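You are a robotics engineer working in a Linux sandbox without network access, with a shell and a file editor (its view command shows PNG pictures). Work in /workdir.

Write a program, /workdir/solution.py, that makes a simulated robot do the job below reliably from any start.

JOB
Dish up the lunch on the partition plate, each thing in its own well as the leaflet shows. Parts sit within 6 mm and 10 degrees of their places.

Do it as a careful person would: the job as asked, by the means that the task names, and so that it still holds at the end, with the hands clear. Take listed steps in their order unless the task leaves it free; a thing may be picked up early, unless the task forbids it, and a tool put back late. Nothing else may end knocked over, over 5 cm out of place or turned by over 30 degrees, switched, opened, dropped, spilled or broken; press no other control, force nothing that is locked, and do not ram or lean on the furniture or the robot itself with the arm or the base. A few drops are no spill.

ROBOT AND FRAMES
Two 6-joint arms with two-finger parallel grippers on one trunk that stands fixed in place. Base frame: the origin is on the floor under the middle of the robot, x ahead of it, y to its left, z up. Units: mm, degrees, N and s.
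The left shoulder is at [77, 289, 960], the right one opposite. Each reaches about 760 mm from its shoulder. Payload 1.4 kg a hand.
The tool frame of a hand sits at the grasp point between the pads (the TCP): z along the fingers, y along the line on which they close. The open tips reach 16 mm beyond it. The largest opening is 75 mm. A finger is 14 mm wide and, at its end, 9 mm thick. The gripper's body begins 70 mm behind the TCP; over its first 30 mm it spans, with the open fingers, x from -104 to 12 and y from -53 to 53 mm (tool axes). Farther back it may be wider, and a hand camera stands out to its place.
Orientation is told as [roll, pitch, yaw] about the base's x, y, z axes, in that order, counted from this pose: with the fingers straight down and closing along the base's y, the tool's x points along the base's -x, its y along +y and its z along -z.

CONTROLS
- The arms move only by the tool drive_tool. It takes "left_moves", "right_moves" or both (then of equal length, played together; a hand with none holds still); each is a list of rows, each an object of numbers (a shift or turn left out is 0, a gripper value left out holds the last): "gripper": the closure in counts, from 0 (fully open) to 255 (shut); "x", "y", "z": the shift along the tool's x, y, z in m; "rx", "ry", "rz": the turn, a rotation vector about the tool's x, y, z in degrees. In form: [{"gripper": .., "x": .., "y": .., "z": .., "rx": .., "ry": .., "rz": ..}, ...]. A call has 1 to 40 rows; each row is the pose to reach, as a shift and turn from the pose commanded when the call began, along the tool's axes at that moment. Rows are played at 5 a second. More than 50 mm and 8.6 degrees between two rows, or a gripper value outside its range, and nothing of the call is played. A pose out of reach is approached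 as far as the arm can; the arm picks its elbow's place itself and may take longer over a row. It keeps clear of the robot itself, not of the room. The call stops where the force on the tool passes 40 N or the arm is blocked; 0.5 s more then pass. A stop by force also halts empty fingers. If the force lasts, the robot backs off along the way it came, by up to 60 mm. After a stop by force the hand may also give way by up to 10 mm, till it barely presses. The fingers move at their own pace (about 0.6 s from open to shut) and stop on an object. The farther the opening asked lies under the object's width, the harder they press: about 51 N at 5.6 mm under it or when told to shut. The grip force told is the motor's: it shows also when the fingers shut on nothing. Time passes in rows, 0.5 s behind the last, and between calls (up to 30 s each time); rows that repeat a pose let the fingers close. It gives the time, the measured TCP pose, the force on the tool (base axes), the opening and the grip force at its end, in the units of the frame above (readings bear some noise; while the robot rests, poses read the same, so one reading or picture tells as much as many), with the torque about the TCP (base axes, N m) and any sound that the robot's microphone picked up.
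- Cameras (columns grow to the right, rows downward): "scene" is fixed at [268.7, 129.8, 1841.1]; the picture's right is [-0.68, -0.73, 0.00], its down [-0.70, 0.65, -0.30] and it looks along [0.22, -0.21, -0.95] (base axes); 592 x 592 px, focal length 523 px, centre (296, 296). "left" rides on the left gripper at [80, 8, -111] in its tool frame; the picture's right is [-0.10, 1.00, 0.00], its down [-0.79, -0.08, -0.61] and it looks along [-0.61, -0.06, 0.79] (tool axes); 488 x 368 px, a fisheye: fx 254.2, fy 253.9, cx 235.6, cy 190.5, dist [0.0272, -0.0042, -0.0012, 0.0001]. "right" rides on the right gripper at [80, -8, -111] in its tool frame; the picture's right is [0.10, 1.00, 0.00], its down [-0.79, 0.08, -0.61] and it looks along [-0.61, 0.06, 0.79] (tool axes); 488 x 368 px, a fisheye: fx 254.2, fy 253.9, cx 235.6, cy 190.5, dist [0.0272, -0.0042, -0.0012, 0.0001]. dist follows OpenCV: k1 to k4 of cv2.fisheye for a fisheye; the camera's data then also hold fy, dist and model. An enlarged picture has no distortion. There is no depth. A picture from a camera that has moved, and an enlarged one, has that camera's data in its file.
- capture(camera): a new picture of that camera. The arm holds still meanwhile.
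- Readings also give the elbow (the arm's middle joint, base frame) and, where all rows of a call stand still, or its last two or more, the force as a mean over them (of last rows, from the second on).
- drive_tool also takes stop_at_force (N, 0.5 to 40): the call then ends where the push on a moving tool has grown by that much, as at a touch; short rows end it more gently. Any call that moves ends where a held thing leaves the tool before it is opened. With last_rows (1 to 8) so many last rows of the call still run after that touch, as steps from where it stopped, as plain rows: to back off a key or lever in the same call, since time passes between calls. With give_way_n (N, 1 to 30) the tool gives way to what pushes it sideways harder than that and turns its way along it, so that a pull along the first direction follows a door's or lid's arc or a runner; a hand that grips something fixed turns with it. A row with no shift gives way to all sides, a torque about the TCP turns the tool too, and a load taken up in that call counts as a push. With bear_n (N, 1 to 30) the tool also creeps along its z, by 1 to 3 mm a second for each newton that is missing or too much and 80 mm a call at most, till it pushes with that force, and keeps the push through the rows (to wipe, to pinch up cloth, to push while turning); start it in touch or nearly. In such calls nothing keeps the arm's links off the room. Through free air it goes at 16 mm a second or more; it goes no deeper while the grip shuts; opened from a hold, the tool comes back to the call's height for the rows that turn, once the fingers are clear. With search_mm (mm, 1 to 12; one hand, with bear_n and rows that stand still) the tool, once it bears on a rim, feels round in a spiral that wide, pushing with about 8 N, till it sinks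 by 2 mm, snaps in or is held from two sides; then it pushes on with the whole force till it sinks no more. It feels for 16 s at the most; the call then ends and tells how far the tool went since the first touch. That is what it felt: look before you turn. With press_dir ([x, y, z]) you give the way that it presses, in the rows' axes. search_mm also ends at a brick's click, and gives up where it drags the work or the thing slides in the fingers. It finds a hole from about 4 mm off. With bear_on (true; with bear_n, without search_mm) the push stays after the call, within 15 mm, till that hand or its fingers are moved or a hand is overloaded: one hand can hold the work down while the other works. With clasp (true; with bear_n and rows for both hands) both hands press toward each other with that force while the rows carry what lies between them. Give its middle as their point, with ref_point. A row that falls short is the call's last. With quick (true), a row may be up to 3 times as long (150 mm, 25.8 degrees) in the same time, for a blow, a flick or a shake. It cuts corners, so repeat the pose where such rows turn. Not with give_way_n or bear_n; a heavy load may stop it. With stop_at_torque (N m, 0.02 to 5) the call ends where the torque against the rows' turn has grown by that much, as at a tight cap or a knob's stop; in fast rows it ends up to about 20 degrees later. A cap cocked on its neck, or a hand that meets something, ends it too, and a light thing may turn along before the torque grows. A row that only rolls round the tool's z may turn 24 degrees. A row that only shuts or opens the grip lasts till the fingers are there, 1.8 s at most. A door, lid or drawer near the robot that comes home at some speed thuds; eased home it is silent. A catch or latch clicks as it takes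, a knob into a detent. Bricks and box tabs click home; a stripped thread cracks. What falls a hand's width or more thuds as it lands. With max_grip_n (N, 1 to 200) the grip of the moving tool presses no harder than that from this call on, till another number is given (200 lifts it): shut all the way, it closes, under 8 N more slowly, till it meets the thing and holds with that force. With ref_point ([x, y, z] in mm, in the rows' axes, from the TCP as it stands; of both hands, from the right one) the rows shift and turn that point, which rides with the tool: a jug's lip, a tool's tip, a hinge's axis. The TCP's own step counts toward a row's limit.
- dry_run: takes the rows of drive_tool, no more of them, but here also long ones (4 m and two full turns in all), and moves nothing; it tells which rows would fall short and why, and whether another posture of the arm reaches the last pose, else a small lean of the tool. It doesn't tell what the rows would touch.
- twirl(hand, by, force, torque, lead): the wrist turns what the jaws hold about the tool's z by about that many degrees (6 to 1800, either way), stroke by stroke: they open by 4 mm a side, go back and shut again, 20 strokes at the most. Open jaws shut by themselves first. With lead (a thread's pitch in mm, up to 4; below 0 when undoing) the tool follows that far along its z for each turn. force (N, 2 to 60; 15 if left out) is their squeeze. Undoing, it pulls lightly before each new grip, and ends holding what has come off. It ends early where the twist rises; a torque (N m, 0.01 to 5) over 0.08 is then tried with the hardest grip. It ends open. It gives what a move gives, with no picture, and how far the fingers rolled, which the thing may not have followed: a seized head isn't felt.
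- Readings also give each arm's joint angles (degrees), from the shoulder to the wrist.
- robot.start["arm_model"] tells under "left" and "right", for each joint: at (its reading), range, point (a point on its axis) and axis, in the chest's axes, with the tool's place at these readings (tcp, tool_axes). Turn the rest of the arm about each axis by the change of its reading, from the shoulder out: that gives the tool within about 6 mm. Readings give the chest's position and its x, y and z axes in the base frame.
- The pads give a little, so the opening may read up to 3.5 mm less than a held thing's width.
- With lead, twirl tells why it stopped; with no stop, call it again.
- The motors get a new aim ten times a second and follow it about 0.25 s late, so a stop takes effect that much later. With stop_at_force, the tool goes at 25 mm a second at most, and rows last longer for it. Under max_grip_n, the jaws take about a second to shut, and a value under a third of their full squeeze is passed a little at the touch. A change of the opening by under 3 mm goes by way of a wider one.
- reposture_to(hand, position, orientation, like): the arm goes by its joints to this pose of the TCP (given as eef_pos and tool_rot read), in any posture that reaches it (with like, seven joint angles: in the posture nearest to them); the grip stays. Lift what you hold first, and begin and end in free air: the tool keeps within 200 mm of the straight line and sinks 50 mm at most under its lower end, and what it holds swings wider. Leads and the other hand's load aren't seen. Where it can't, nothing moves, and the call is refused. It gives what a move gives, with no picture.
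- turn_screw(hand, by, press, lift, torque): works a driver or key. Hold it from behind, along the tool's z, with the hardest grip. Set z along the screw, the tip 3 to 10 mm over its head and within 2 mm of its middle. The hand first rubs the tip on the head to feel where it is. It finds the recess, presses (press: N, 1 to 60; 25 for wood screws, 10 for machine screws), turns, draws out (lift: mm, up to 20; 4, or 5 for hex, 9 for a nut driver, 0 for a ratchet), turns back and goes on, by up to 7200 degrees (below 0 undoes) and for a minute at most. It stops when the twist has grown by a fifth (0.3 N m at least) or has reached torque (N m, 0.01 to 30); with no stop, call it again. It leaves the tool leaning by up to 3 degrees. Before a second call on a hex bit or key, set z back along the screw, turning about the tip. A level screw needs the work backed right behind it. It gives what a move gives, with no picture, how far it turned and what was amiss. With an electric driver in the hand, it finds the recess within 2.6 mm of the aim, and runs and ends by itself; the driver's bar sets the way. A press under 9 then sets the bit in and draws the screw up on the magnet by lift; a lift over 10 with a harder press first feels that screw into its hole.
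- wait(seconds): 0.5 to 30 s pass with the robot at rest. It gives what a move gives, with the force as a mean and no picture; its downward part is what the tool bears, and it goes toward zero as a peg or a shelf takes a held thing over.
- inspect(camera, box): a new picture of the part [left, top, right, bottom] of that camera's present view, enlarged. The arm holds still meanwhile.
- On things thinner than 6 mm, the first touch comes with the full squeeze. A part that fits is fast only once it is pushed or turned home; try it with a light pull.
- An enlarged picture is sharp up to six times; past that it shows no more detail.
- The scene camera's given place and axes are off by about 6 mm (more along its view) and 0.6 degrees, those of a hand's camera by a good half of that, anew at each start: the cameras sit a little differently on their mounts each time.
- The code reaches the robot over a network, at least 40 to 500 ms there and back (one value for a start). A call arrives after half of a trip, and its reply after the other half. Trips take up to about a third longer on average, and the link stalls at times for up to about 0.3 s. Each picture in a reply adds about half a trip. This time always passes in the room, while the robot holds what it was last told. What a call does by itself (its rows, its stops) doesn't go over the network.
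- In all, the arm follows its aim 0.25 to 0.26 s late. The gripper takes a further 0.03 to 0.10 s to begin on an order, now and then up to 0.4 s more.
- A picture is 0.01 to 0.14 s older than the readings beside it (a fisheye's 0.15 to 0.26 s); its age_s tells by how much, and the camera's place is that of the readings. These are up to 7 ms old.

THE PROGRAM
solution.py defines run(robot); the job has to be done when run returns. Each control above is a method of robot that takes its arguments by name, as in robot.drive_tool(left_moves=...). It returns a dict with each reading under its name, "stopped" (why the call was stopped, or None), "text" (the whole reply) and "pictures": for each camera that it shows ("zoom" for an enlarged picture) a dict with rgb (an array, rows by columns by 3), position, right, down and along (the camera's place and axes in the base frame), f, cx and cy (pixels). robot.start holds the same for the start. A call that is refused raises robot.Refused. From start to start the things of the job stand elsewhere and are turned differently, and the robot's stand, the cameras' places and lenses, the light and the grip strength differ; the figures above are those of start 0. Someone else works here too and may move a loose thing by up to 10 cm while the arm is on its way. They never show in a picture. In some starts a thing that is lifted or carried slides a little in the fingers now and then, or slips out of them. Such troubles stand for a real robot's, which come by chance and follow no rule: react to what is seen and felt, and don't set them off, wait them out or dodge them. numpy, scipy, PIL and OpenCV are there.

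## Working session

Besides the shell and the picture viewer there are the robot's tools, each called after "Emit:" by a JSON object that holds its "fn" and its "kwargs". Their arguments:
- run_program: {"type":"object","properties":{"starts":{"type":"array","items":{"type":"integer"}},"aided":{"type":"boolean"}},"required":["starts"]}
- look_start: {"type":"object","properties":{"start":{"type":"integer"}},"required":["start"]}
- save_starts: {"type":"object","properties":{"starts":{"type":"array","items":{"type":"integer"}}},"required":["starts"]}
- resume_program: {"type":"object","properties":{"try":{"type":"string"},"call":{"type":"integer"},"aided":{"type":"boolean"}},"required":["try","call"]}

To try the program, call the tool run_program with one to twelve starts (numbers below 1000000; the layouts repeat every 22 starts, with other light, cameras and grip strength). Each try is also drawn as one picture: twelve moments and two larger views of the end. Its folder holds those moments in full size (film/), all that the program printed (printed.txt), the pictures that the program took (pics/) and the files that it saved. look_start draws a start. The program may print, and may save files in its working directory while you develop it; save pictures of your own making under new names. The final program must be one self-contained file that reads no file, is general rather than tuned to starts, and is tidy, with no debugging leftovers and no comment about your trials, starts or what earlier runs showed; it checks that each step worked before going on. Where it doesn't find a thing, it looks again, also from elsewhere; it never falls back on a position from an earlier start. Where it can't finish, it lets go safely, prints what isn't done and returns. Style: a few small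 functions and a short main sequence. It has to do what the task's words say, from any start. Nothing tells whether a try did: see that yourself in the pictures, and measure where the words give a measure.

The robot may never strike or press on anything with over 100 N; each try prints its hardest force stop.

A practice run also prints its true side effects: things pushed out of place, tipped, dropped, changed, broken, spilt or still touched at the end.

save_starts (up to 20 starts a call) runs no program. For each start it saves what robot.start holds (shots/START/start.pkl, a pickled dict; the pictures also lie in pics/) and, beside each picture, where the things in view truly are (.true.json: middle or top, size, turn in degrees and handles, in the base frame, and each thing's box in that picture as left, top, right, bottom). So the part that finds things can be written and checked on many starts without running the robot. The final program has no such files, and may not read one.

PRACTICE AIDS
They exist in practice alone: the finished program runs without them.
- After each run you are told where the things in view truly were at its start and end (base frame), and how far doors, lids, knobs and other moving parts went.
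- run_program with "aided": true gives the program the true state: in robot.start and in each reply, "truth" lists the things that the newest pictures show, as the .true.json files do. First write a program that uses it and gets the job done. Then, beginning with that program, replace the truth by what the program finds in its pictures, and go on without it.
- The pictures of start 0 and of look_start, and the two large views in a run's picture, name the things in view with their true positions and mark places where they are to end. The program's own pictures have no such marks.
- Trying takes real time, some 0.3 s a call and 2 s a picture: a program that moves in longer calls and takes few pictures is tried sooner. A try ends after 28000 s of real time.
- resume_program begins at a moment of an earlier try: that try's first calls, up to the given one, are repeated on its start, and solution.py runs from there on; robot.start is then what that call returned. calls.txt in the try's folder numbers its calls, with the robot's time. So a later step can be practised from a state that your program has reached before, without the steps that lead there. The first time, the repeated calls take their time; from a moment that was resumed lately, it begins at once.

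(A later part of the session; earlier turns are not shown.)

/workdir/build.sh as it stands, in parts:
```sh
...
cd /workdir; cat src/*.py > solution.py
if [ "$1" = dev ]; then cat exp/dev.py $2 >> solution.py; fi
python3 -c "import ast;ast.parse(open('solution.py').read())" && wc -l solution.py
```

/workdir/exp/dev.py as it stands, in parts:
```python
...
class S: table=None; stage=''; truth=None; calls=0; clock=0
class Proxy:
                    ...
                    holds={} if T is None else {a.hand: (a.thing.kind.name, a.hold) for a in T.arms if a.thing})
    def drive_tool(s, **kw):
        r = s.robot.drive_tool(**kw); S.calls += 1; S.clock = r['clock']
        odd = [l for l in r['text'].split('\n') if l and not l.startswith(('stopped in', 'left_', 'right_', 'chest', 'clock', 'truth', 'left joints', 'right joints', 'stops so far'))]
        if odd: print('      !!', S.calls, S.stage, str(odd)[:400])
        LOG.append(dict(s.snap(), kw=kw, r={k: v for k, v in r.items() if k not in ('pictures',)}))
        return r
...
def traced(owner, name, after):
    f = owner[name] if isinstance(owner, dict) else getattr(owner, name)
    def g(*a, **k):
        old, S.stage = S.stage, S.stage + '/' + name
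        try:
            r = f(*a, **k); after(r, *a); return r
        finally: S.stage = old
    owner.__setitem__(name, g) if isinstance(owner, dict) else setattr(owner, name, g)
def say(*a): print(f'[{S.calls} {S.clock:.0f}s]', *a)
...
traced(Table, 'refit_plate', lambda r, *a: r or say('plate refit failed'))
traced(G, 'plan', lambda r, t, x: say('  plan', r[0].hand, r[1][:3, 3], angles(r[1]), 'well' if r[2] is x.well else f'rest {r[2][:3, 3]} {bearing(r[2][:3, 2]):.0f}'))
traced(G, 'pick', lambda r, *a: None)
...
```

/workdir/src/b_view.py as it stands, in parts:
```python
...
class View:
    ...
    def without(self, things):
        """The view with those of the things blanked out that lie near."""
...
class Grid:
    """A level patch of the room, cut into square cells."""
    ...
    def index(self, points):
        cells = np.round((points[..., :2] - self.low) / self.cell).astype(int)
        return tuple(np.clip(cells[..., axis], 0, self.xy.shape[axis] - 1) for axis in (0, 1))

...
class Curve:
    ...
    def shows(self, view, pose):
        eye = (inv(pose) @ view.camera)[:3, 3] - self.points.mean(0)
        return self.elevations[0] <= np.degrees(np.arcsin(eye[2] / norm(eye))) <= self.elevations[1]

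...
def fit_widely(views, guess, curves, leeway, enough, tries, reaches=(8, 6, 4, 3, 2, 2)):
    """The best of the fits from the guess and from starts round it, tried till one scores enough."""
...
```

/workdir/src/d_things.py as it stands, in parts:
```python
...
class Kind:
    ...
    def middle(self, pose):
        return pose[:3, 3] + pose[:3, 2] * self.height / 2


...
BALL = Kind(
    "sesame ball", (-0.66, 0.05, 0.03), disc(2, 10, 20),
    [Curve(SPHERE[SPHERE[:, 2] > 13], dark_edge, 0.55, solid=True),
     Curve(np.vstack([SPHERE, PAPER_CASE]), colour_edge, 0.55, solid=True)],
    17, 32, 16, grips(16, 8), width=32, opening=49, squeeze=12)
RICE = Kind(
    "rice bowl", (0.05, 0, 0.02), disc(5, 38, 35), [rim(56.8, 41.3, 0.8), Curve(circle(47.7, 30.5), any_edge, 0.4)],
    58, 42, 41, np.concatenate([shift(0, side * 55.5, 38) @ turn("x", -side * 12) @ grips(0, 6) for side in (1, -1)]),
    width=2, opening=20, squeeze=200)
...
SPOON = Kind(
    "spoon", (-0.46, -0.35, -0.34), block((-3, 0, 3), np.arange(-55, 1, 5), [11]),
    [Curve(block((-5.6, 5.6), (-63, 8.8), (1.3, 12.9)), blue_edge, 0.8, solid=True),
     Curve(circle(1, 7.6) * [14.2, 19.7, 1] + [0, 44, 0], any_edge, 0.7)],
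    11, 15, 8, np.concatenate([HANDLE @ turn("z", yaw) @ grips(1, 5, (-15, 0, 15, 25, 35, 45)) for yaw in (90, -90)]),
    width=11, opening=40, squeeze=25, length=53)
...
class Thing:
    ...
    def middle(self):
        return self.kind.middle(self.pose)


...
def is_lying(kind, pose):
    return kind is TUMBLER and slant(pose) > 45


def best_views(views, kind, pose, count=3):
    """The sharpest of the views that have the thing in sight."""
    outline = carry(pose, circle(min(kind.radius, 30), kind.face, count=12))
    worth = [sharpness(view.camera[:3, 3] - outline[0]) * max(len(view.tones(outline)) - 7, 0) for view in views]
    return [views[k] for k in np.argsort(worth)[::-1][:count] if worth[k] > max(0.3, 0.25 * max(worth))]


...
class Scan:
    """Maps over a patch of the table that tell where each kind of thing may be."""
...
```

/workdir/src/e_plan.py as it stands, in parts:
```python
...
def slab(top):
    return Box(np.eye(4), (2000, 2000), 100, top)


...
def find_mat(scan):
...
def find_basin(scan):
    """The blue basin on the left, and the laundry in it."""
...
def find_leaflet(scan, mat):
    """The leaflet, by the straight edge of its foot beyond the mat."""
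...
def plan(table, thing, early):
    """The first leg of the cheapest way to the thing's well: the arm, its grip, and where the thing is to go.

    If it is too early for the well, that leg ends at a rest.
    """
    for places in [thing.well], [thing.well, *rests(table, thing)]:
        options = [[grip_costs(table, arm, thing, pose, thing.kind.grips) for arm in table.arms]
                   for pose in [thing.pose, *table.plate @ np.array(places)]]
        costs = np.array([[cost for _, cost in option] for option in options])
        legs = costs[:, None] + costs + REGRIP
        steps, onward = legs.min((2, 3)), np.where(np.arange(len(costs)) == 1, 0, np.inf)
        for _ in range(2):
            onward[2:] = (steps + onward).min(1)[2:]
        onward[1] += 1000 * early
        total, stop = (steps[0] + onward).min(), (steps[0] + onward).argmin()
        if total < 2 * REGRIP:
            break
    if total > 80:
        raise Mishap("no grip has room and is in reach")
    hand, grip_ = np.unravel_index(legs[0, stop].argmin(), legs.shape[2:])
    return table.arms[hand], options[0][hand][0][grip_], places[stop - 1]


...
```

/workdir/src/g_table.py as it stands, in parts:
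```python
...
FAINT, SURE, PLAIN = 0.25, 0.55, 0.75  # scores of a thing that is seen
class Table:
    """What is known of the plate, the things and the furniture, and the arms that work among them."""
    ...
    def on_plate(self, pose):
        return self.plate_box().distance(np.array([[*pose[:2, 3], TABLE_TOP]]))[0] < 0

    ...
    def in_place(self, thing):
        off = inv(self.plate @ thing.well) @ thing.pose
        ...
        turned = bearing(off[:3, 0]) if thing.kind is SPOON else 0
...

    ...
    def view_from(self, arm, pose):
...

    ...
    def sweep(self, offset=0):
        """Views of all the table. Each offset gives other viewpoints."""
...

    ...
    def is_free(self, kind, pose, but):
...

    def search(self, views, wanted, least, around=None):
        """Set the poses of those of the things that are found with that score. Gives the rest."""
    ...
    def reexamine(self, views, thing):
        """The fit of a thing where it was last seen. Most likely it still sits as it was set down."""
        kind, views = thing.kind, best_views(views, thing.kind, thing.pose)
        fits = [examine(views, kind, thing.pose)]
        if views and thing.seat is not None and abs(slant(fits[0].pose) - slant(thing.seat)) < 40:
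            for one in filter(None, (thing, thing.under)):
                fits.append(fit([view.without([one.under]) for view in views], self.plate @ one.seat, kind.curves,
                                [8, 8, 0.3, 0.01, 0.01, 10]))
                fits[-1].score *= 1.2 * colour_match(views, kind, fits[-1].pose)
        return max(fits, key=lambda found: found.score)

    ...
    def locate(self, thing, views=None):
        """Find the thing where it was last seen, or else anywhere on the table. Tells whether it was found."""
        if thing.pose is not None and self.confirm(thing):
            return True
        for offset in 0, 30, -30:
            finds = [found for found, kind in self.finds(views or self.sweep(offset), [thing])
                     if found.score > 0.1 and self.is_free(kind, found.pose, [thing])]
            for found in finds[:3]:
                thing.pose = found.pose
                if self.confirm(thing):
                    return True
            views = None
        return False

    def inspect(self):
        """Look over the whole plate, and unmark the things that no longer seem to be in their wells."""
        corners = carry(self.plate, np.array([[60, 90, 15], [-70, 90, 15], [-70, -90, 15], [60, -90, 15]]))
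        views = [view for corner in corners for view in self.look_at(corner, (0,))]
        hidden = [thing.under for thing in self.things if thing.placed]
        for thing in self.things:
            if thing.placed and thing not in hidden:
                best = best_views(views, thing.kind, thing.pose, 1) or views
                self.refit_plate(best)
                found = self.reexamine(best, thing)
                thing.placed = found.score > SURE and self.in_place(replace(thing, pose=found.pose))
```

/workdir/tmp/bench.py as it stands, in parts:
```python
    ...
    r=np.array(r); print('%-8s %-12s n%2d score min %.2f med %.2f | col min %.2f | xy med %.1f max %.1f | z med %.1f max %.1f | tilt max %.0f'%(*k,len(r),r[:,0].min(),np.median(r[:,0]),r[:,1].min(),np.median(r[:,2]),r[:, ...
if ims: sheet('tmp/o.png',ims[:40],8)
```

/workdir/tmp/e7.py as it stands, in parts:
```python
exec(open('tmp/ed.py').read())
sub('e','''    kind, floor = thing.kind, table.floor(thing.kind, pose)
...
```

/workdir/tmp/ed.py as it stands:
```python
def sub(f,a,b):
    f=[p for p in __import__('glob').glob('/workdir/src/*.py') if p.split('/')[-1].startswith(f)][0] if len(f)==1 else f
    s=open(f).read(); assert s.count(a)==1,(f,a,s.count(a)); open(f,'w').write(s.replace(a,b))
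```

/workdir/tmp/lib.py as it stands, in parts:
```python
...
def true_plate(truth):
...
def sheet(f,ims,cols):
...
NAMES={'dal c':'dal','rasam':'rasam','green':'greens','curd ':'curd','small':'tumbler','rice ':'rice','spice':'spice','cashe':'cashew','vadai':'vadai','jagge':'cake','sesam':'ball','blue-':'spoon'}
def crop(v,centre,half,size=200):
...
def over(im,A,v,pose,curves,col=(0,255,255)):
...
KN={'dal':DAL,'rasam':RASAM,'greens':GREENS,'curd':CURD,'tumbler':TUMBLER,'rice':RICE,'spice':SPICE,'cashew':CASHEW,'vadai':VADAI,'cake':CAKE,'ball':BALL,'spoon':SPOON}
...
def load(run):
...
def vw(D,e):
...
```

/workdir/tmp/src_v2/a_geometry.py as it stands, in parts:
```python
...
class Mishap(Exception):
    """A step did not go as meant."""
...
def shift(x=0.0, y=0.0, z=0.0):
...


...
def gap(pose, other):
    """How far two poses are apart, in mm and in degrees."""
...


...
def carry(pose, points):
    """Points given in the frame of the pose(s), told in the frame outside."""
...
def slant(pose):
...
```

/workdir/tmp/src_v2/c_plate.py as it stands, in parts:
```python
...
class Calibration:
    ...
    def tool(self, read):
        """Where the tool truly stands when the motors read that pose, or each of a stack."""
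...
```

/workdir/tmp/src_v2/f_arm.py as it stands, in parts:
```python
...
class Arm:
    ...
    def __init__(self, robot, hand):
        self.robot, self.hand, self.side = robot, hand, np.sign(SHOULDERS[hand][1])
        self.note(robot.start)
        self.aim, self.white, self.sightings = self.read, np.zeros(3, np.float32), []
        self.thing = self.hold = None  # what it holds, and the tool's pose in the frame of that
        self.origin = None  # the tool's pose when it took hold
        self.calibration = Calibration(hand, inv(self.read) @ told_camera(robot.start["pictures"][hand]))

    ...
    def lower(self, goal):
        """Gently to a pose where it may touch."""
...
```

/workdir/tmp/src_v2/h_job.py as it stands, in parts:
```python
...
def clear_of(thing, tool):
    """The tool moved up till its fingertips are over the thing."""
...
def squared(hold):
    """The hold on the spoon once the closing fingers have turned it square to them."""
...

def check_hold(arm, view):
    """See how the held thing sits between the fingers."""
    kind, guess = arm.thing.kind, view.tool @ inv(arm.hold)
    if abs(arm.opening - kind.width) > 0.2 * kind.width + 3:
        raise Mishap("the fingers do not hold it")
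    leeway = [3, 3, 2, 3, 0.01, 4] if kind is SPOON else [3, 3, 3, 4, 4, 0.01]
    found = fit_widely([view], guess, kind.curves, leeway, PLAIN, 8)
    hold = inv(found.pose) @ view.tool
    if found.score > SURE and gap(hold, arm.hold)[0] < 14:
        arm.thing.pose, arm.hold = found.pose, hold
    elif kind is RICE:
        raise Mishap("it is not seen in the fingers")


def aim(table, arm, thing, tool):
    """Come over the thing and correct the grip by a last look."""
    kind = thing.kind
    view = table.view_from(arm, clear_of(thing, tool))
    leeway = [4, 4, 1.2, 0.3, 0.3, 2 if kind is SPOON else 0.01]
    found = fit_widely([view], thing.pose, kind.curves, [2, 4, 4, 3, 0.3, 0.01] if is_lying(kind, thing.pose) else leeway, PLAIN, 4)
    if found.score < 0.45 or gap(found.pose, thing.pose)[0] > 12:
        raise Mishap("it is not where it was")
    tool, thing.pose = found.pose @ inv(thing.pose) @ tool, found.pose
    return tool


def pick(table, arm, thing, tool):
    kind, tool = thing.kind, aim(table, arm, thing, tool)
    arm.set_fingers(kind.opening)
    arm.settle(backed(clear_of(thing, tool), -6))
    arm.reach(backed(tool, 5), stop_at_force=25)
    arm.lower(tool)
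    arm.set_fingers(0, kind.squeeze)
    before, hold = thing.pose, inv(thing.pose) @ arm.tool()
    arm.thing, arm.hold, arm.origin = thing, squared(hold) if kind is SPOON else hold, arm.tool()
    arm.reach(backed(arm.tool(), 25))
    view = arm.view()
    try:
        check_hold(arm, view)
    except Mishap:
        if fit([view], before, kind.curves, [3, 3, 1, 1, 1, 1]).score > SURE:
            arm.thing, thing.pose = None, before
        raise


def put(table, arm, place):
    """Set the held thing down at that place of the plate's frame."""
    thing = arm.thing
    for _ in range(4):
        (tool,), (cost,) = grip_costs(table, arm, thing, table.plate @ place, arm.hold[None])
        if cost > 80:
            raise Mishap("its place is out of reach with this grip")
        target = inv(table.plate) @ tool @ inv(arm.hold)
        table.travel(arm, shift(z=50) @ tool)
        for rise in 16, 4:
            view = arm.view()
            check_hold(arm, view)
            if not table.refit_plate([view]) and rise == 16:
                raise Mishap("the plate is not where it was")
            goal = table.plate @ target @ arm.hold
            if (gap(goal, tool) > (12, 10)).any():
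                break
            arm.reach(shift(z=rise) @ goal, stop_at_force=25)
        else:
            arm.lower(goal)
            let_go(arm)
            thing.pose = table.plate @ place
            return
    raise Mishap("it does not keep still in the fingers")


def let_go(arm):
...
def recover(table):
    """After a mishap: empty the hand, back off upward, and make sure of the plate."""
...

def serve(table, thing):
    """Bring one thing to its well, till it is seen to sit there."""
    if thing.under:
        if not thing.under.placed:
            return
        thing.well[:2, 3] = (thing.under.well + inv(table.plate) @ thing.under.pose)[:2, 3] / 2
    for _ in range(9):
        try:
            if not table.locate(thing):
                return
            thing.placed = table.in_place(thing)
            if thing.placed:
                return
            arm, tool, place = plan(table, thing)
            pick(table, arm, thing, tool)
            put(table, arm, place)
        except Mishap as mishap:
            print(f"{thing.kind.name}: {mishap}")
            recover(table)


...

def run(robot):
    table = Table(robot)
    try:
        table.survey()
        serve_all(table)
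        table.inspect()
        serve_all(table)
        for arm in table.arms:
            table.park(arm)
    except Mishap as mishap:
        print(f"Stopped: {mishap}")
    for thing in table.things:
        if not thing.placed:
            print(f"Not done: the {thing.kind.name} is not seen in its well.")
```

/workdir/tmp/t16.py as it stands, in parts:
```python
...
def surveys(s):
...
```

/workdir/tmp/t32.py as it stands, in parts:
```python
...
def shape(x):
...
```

```bash
cd /workdir && export OMP_NUM_THREADS=1 && time python3 tmp/t51.py
```

```text
cups 16
    0 score 0.00 0.00 | xy 1.0 2.3 | z 1.0 2.5 | t 0.4 1.0 gain of free max 1.02
    1 score 0.41 0.86 | xy 1.5 6.5 | z 1.1 2.5 | t 0.4 0.8 gain of free max 0.14
    2 score 0.41 0.86 | xy 0.8 2.8 | z 0.7 1.6 | t 0.4 0.8 gain of free max 0.14
    3 score 0.49 0.89 | xy 0.9 3.1 | z 0.9 2.0 | t 0.4 0.9 gain of free max 0.00
    4 score 0.49 0.89 | xy 0.7 1.9 | z 0.7 1.5 | t 0.4 0.9 gain of free max 0.00
tumbler 3
    0 score 0.00 0.00 | xy 2.8 4.9 | z 0.8 1.4 | t 1.1 2.3 gain of free max 0.98
    1 score 0.69 0.77 | xy 2.3 3.8 | z 0.3 0.8 | t 1.1 1.8 gain of free max 0.06
    2 score 0.69 0.77 | xy 2.5 4.6 | z 0.2 0.4 | t 1.1 1.8 gain of free max 0.06
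    3 score 0.75 0.83 | xy 2.1 3.4 | z 0.2 0.4 | t 0.6 1.1 gain of free max 0.00
    4 score 0.75 0.83 | xy 2.5 4.5 | z 0.3 0.6 | t 0.6 1.1 gain of free max 0.00
dishes 8
    0 score 0.00 0.00 | xy 1.4 2.6 | z 0.6 1.8 | t 0.5 0.7 gain of free max 0.95
    1 score 0.42 0.69 | xy 1.7 3.7 | z 1.6 3.3 | t 0.6 1.1 gain of free max 0.07
    2 score 0.42 0.69 | xy 1.3 2.5 | z 1.0 2.1 | t 0.6 1.1 gain of free max 0.07
    3 score 0.49 0.71 | xy 1.6 4.1 | z 1.2 2.3 | t 1.0 2.3 gain of free max 0.00
    4 score 0.49 0.71 | xy 1.5 2.8 | z 1.0 1.6 | t 1.0 2.3 gain of free max 0.00
vadai 15
    0 score 0.00 0.00 | xy 2.2 7.2 | z 1.5 4.4 | t 0.7 3.5 gain of free max 1.12
    1 score 0.82 0.98 | xy 2.9 5.2 | z 1.2 3.6 | t 0.7 3.4 gain of free max 0.07
    2 score 0.82 0.98 | xy 2.4 6.1 | z 1.2 4.7 | t 0.7 3.4 gain of free max 0.07
    3 score 0.83 1.01 | xy 2.7 4.6 | z 1.1 3.5 | t 0.8 3.0 gain of free max 0.00
    4 score 0.83 1.01 | xy 2.4 6.1 | z 1.2 4.8 | t 0.8 3.0 gain of free max 0.00
cake 15
    0 score 0.00 0.00 | xy 1.8 3.8 | z 2.0 5.6 | t 1.1 6.5 gain of free max 1.14
    1 score 0.58 0.84 | xy 2.7 6.1 | z 1.1 3.3 | t 1.1 6.3 gain of free max 0.19
    2 score 0.58 0.84 | xy 1.9 3.9 | z 1.2 3.6 | t 1.1 6.3 gain of free max 0.19
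    3 score 0.62 0.88 | xy 2.3 5.4 | z 1.1 2.7 | t 1.2 5.0 gain of free max 0.00
    4 score 0.62 0.88 | xy 1.8 4.0 | z 1.2 3.3 | t 1.2 5.0 gain of free max 0.00
spoon 4
    0 score 0.00 0.00 | xy 3.7 4.8 | z 1.3 1.6 | t 1.4 2.9 gain of free max 1.09
    1 score 0.56 0.63 | xy 2.6 6.3 | z 1.7 2.4 | t 1.3 3.2 gain of free max 0.02
    2 score 0.56 0.63 | xy 4.0 6.7 | z 2.0 2.8 | t 1.3 3.2 gain of free max 0.02
    3 score 0.55 0.62 | xy 2.7 6.3 | z 1.5 2.3 | t 1.2 3.0 gain of free max 0.00
    4 score 0.55 0.62 | xy 3.9 6.7 | z 1.8 3.0 | t 1.2 3.0 gain of free max 0.00
ball 9
    0 score 0.00 0.00 | xy 1.5 2.2 | z 1.8 4.3 | t 0.5 1.1 gain of free max 0.89
    1 score 0.64 0.78 | xy 7.3 14.1 | z 3.1 7.1 | t 0.4 1.0 gain of free max 0.20
    2 score 0.64 0.78 | xy 2.5 4.4 | z 1.6 3.9 | t 0.4 1.0 gain of free max 0.20
    3 score 0.74 0.81 | xy 5.6 12.0 | z 2.8 6.8 | t 1.5 3.0 gain of free max 0.00
    4 score 0.74 0.81 | xy 2.2 3.6 | z 1.4 3.9 | t 1.5 3.0 gain of free max 0.00
real	0m6.935s
user	0m6.469s
sys	0m0.419s
```

```bash
cd /workdir && cat > tmp/e1.py <<'EOF'
exec(open('tmp/ed.py').read())
s=open('src/h_job.py').read()
a=s.index('def check_hold'); b=s.index('def pick(')
s=s[:a]+'''def check_hold(arm, view):
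    """See how the held thing sits between the fingers. Held by its rim, the rice bowl may go on sagging."""
    thing, kind = arm.thing, arm.thing.kind
    if abs(arm.opening - kind.width) > 0.2 * kind.width + 3:
        raise Mishap("the fingers do not hold it")
    hold, sway = (arm.hold, 4) if kind is RICE else (arm.first_hold, 1.5)
    guess = view.tool @ inv(hold)
    found = fit_widely([view.without([thing.under])], guess, kind.curves, [3, 3, 3, sway, sway, 3], PLAIN, 8)
    if found.score > SURE and gap(found.pose, guess)[0] < 14 and kind is not BALL:
        thing.pose = found.pose if kind is RICE else with_likely_depth(view, kind, found.pose, guess)
        arm.hold = inv(thing.pose) @ view.tool
    elif kind is RICE:
        raise Mishap("it is not seen in the fingers")


def with_likely_depth(view, kind, pose, guess):
    """One view tells little of the distance, so move the pose along the line of sight toward the guess."""
    ray = kind.middle(pose) - view.camera[:3, 3]
    ray, weights = ray / norm(ray), np.array([1.5, 1.5, 3]) ** -2
    return shift(*ray * (ray * weights @ (kind.middle(guess) - kind.middle(pose))) / (ray * weights @ ray + 1 / 9)) @ pose


def aim(table, arm, thing, tool):
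    """Come over the thing and correct the grip by a last look."""
    kind = thing.kind
    view = table.view_from(arm, clear_of(thing, tool)).without([thing.under])
    spin = 2.5 if kind is SPOON or is_lying(kind, thing.pose) else 0.01
    found = fit_widely([view], thing.pose, kind.curves, [4, 4, 1.2, 0.3, 0.3, spin], PLAIN, 4)
    if found.score < 0.45 or gap(found.pose, thing.pose)[0] > 12:
        raise Mishap("it is not where it was")
    tool, thing.pose = found.pose @ inv(thing.pose) @ tool, found.pose
    return tool


'''+s[b:]
open('src/h_job.py','w').write(s)
sub('h','''    arm.thing, arm.hold, arm.origin = thing, squared(hold) if kind is SPOON else hold, arm.tool()
''','''    arm.hold = arm.first_hold = squared(hold) if kind is SPOON else hold
    arm.thing, arm.origin, thing.seat = thing, arm.tool(), None
''')
sub('h','''        else:
            arm.lower(goal)
            let_go(arm)
            thing.pose = table.plate @ place
            return
''','''        else:
            thing.seat = place
            arm.lower(goal)
            let_go(arm)
            thing.pose = table.plate @ place
            return
''')
sub('f','''        self.thing = self.hold = None  # what it holds, and the tool's pose in the frame of that
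        self.origin = None  # the tool's pose when it took hold
''','''        self.thing = self.hold = None  # what it holds, and the tool's pose in the frame of that
        self.first_hold = self.origin = None  # that hold, and the tool's pose, when the fingers closed
''')
EOF
python3 tmp/e1.py && cat tmp/t28.py && cat tmp/t40.py
```

```text
exec(open('tmp/lib.py').read())
D=load(sys.argv[1]); a,b=map(int,sys.argv[2:4])
for e in D['log']:
    if a<=e['call']<=b:
        if 'pic' in e: print(e['call'],e['stage'],'capture'); continue
        h=[k for k in e['kw'] if 'moves' in k][0][:-6]; r=e['r']; rows=e['kw'][h+'_moves']
        print(e['call'],e['stage'],h,len(rows),'g',rows[0].get('gripper'),{k:v for k,v in e['kw'].items() if 'moves' not in k},'t%.1f'%r['clock'],r[h+'_eef_pos'],r[h+'_tool_rot'],'F',r[h+'_contact_force'],'w',r[h+'_grip_width'],r[h+'_grasp_force'],(r['stopped'] or '')[:70])
__name__='x'; exec(open('tmp/t16.py').read())
st=pickle.load(open('shots/8/start.pkl','rb'))
for s in sys.argv[1:]:
    V,TR,W=surveys(s); t0=time.time(); T=Table(NS(start=st)); T.plate=W@true_plate(TR)
    scan=Scan(V,Grid((150,-650),(930,760))); T.mat=find_mat(scan); T.furniture=[slab(740),find_leaflet(scan,T.mat),*find_basin(scan)]
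    b=T.furniture[2]; print('---',s,'mat',T.mat.pose[:2,3],T.mat.half+20,'basin edge - mat edge %.0f'%(b.pose[1,3]-b.half[1]-T.mat.pose[1,3]-T.mat.half[1]-20),b.pose[:2,3],b.half,'leaflet',T.furniture[1].pose[:2,3])
    continue
    for x in T.things:
        if x.pose is None: out.append(x.kind.name[:5]+' NONE'); continue
        C=[t for t in TR if KN.get(NAMES.get(t['name'][:5])) is x.kind]; d=[x.middle()-carry(W,np.array([t['centre']]))[0] for t in C]; i=np.argmin(norm(d,axis=1))
        if x.score<.8 or norm(d[i])>7 or abs(slant(x.pose)-C[i]['tilt'])>6: out.append('%s %.2f %s t%.0f/%d'%(x.kind.name[:5],x.score,np.round(d[i]).astype(int),slant(x.pose),C[i]['tilt']))
    print(' | '.join(out),'%.0fs'%(time.time()-t0))
```

```bash
cd /workdir && cat > tmp/e2.py <<'EOF'
exec(open('tmp/ed.py').read())
s=open('src/h_job.py').read()
a=s.index('def serve(');
s=s[:a]+'''def serve(table, thing, early=False):
    """Bring one thing to its well, till it is seen to sit there. Ahead of its turn, only bring it onto the plate."""
    if thing.under:
        thing.well[:2, 3] = (thing.under.well + inv(table.plate) @ thing.under.pose)[:2, 3] / 2
    for _ in range(9):
        try:
            if not table.locate(thing) or early and table.on_plate(thing.pose):
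                return
            if table.in_place(thing):
                thing.placed, thing.seat = True, thing.well
                return
            leg = plan(table, thing, early)
            if not leg:
                return print(f"{thing.kind.name}: no grip has room and is in reach")
            arm, tool, place = leg
            pick(table, arm, thing, tool)
            put(table, arm, place)
        except Mishap as mishap:
            print(f"{thing.kind.name}: {mishap}")
            recover(table)


def serve_all(table):
    """A tumbler on its side is fetched first, while the empty plate leaves room for the hand."""
    for thing in table.things:
        if thing.pose is not None and is_lying(thing.kind, thing.pose):
            serve(table, thing, early=True)
    for thing in table.things:
        if not thing.placed and (not thing.under or thing.under.placed):
            serve(table, thing)


'''+s[s.index('def run('):]
open('src/h_job.py','w').write(s)
sub('e','''    if total > 80:
        raise Mishap("no grip has room and is in reach")
    hand, grip_ = np.unravel_index(legs[0, stop].argmin(), legs.shape[2:])
    return table.arms[hand], options[0][hand][0][grip_], places[stop - 1]
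''','''    hand, hold = np.unravel_index(legs[0, stop].argmin(), legs.shape[2:])
    return (table.arms[hand], options[0][hand][0][hold], places[stop - 1]) if total < 80 else None
''')
sub('e','''    If it is too early for the well, that leg ends at a rest.
''','''    If it is too early for the well, that leg ends at a rest. Gives None if there is no way.
''')
sub('g','''        if views and thing.seat is not None and abs(slant(fits[0].pose) - slant(thing.seat)) < 40:
''','''        seated = thing.seat is not None and norm(kind.middle(self.plate @ thing.seat) - thing.middle()) < 25
        if views and seated and abs(slant(fits[0].pose) - slant(thing.seat)) < 40:
''')
sub('g','''        for offset in 0, 30, -30:
            finds = [found for found, kind in self.finds(views or self.sweep(offset), [thing])
                     if found.score > 0.1 and self.is_free(kind, found.pose, [thing])]
''','''        for offset in 0, 30, -30:
            finds = [found for found, kind in self.finds(views or self.sweep(offset), [thing])
                     if found.score > 0.15 and self.is_free(kind, found.pose, [thing])]
''')
sub('g','''                thing.placed = found.score > SURE and self.in_place(replace(thing, pose=found.pose))''',
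'''                thing.placed = found.score > SURE and self.in_place(replace(thing, pose=found.pose))''')
sub('exp/dev.py','''traced(G, 'plan', lambda r, t, x: say('  plan', r[0].hand''','''traced(G, 'plan', lambda r, t, x, early: r and say('  plan', r[0].hand''')
sub('exp/dev.py','''    def drive_tool(s, **kw):
''','''    def drive_tool(s, **kw):
        if S.calls > 1400: raise RuntimeError('dev cap')
''')
EOF
python3 tmp/e2.py && ./build.sh dev && cat tmp/t16.py | head -30
```

```text
1555 solution.py
exec(open('tmp/lib.py').read())
def surveys(s):
    if ':' in s or len(s)==3:
        D=load(s); C=D['caps']; L=[e for e,f in zip(C,C[1:]+[dict(call=0)]) if f['call']!=e['call']+1 and e['stage'].startswith('/survey/sweep')][:12]
        return [vw(D,e) for e in L],[t for e in L for t in e['truth']],[e for e in C if e['call']>L[-1]['call']][0]['plate']@inv(true_plate(C[0]['truth']))
    D=loadrun(int(s)); L=[e for e in D['log'] if e['tag']=='survey']
    return [e['v'] for e in L],[t for e in (L[0],L[-1]) for t in e['truth']],D['W']
if __name__=='__main__':
  for s in sys.argv[2:]:
    V,TR,W=surveys(s); t0=time.time()
    scan=Scan(V,Grid((150,-600),(880,620))); print('---',s)
    for k,kind in KN.items():
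        if sys.argv[1]!='all' and k not in sys.argv[1]: continue
        T=[t for t in TR if NAMES.get(t['name'][:5])==k]; out=[]
        for g in scan.guesses(kind):
            f=examine(V,kind,g); q,p=f.score,f.pose; m=kind.middle(p); d=[m-carry(W,np.array([t['centre']]))[0] for t in T]; i=np.argmin(norm(d,axis=1))
            out.append('*%.2f c%.2f %s t%.0f/%d'%(q,colour_match(best_views(V,kind,p) or V,kind,p),np.round(d[i]).astype(int),slant(p),T[i]['tilt']) if norm(d[i])<20 else '%.2f@%d,%d'%(q,*m[:2]) if q>.3 else '.')
        print(k.ljust(8),' '.join(out))
    print('%.0fs'%(time.time()-t0))
```

```bash
cd /workdir && export OMP_NUM_THREADS=1 && cat > tmp/t40.py <<'EOF'
__name__='x'; exec(open('tmp/t16.py').read())
st=pickle.load(open('shots/8/start.pkl','rb'))
def surveys2(s):
    if '_' not in s: return surveys(s)
    D=load(s); C=D['caps']; L=[e for e,f in zip(C,C[1:]+[dict(call=0)]) if f['call']!=e['call']+1 and e['stage'].startswith('/survey/sweep')][:16]
    return [vw(D,e) for e in L],[t for e in L for t in e['truth']],[e for e in C if e['call']>L[-1]['call']][0]['plate']@inv(true_plate(C[0]['truth']))
for s in sys.argv[1:]:
    V,TR,W=surveys2(s); t0=time.time(); T=Table(NS(start=st)); T.plate=W@true_plate(TR)
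    scan=Scan(V,Grid((150,-650),(930,760))); T.mat=find_mat(scan); T.furniture=[slab(740),find_leaflet(scan,T.mat),*find_basin(scan)]
    T.search(V,T.things,FAINT); out=[]
    for x in T.things:
        if x.pose is None: out.append(x.kind.name[:5]+' NONE'); continue
        C=[t for t in TR if KN.get(NAMES.get(t['name'][:5])) is x.kind]; d=[x.middle()-carry(W,np.array([t['centre']]))[0] for t in C]; i=np.argmin(norm(d,axis=1))
        if x.score<.75 or norm(d[i])>7 or abs(slant(x.pose)-C[i]['tilt'])>6: out.append('%s %.2f %s t%.0f/%d'%(x.kind.name[:5],x.score,np.round(d[i]).astype(int),slant(x.pose),C[i]['tilt']))
    print(s,' | '.join(out),'%.0fs'%(time.time()-t0))
EOF
(python3 tmp/t40.py 013_start1 013_start2 013_start8 013_start10 010_start0 > tmp/o1.txt 2>&1 &) ; python3 tmp/t40.py 6 7 9 11; sleep 15; cat tmp/o1.txt
```

```text
6 rasam 0.70 [ 0  2 -2] t18/19 | tumbl 0.71 [ 1  0 -3] t84/85 39s
7 curd  0.72 [ 0  2 -1] t0/0 | sesam 0.78 [-1 -6  3] t85/0 38s
9 tumbl 0.65 [-1  2 -3] t0/0 | rice  0.37 [-7 -8  9] t0/0 38s
11 tumbl 0.49 [ -38 -381  -12] t85/0 | sesam 0.79 [ 1 -1 -4] t36/0 38s
```

```bash
cd /workdir && export OMP_NUM_THREADS=1 && sleep 20; cat tmp/o1.txt; cat > tmp/t52.py <<'EOF'
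src=open('tmp/t40.py').read(); exec(src[:src.index('for s in sys.argv')])
s,key=sys.argv[1:3]
V,TR,W=surveys2(s); T=Table(NS(start=st)); T.plate=W@true_plate(TR)
scan=Scan(V,Grid((150,-650),(930,760))); T.mat=find_mat(scan); T.furniture=[slab(740),find_leaflet(scan,T.mat),*find_basin(scan)]
C=[t for t in TR if NAMES.get(t['name'][:5])==key]; print(C[0]); c=carry(W,np.array([C[0]['centre']]))[0]
ims=[]
for f,k in T.finds(V,[x for x in T.things if x.kind is KN[key]])[:6]:
    print('%.2f'%f.score,k.middle(f.pose),k.middle(f.pose)-c,'t%.0f'%slant(f.pose))
    B=best_views(V,k,f.pose)
    ims+=([over(*crop(v,k.middle(f.pose),70),v,f.pose,[c for c in k.curves if c.shows(v,f.pose)]) for v in B]+[np.zeros((200,200,3),np.uint8)]*3)[:3]
sheet('tmp/o.png',ims,6)
EOF
python3 tmp/t52.py 11 tumbler
```

```text
013_start1  46s
013_start2  48s
013_start8 cashe 0.69 [ 0 -1 -2] t16/16 48s
013_start10 spice 0.69 [ 1 -1 -1] t17/18 48s
Traceback (most recent call last):
  File "/workdir/tmp/t40.py", line 8, in <module>
    V,TR,W=surveys2(s); t0=time.time(); T=Table(NS(start=st)); T.plate=W@true_plate(TR)
           ~~~~~~~~^^^
  File "/workdir/tmp/t40.py", line 5, in surveys2
    D=load(s); C=D['caps']; L=[e for e,f in zip(C,C[1:]+[dict(call=0)]) if f['call']!=e['call']+1 and e['stage'].startswith('/survey/sweep')][:16]
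  File "<string>", line 46, in load
FileNotFoundError: [Errno 2] No such file or directory: '/workdir/runs/010_start0/log.pkl'
{'name': 'small tumbler', 'centre': [540.0, 292.0, 787.0], 'size': [58.0, 57.0, 75.0], 'yaw': 2.0, 'tilt': 0, 'foot_top_z': [750.0, 825.0]}
0.49 [498.85 -87.43 775.38] [ -38.3  -381.46  -11.62] t85
0.38 [243.11 456.91 765.32] [-294.04  162.89  -21.68] t87
0.35 [ 586.45 -423.48  758.38] [  49.3  -717.51  -28.62] t85
0.34 [493.37 247.2  765.34] [-43.78 -46.83 -21.66] t86
0.34 [485.96 321.9  799.79] [-51.19  27.87  12.79] t0
0.27 [329.63 139.67 792.1 ] [-207.52 -154.36    5.1 ] t32
```

View /workdir/tmp/o.png

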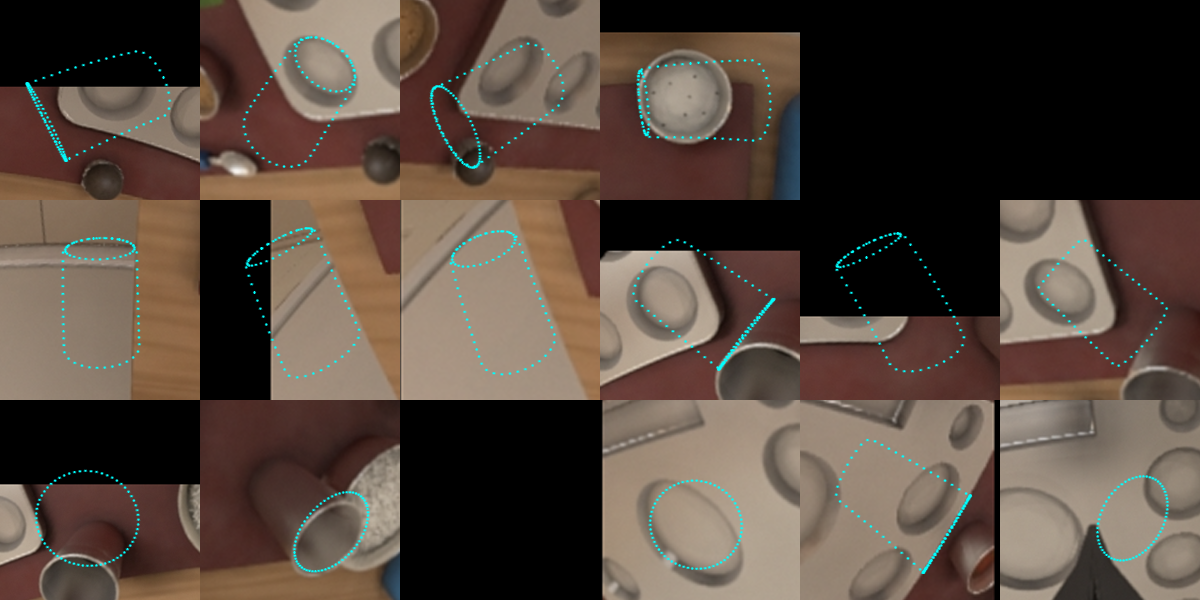

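Emit:
{"fn": "run_program", "kwargs": {"starts": [0,3,4,5,6,7,9,11,12,13,14,15], "aided": true}}

```text
start 0: the simulator could not run this start; take another

start 3: the simulator could not run this start; take another

start 4: the simulator could not run this start; take another

start 5: the simulator could not run this start; take another

start 6: the simulator could not run this start; take another

start 7: the simulator could not run this start; take another

start 9: the simulator could not run this start; take another

start 11: the simulator could not run this start; take another

start 12: the simulator could not run this start; take another

start 13: the simulator could not run this start; take another

start 14: the simulator could not run this start; take another

start 15: the simulator could not run this start; take another
```

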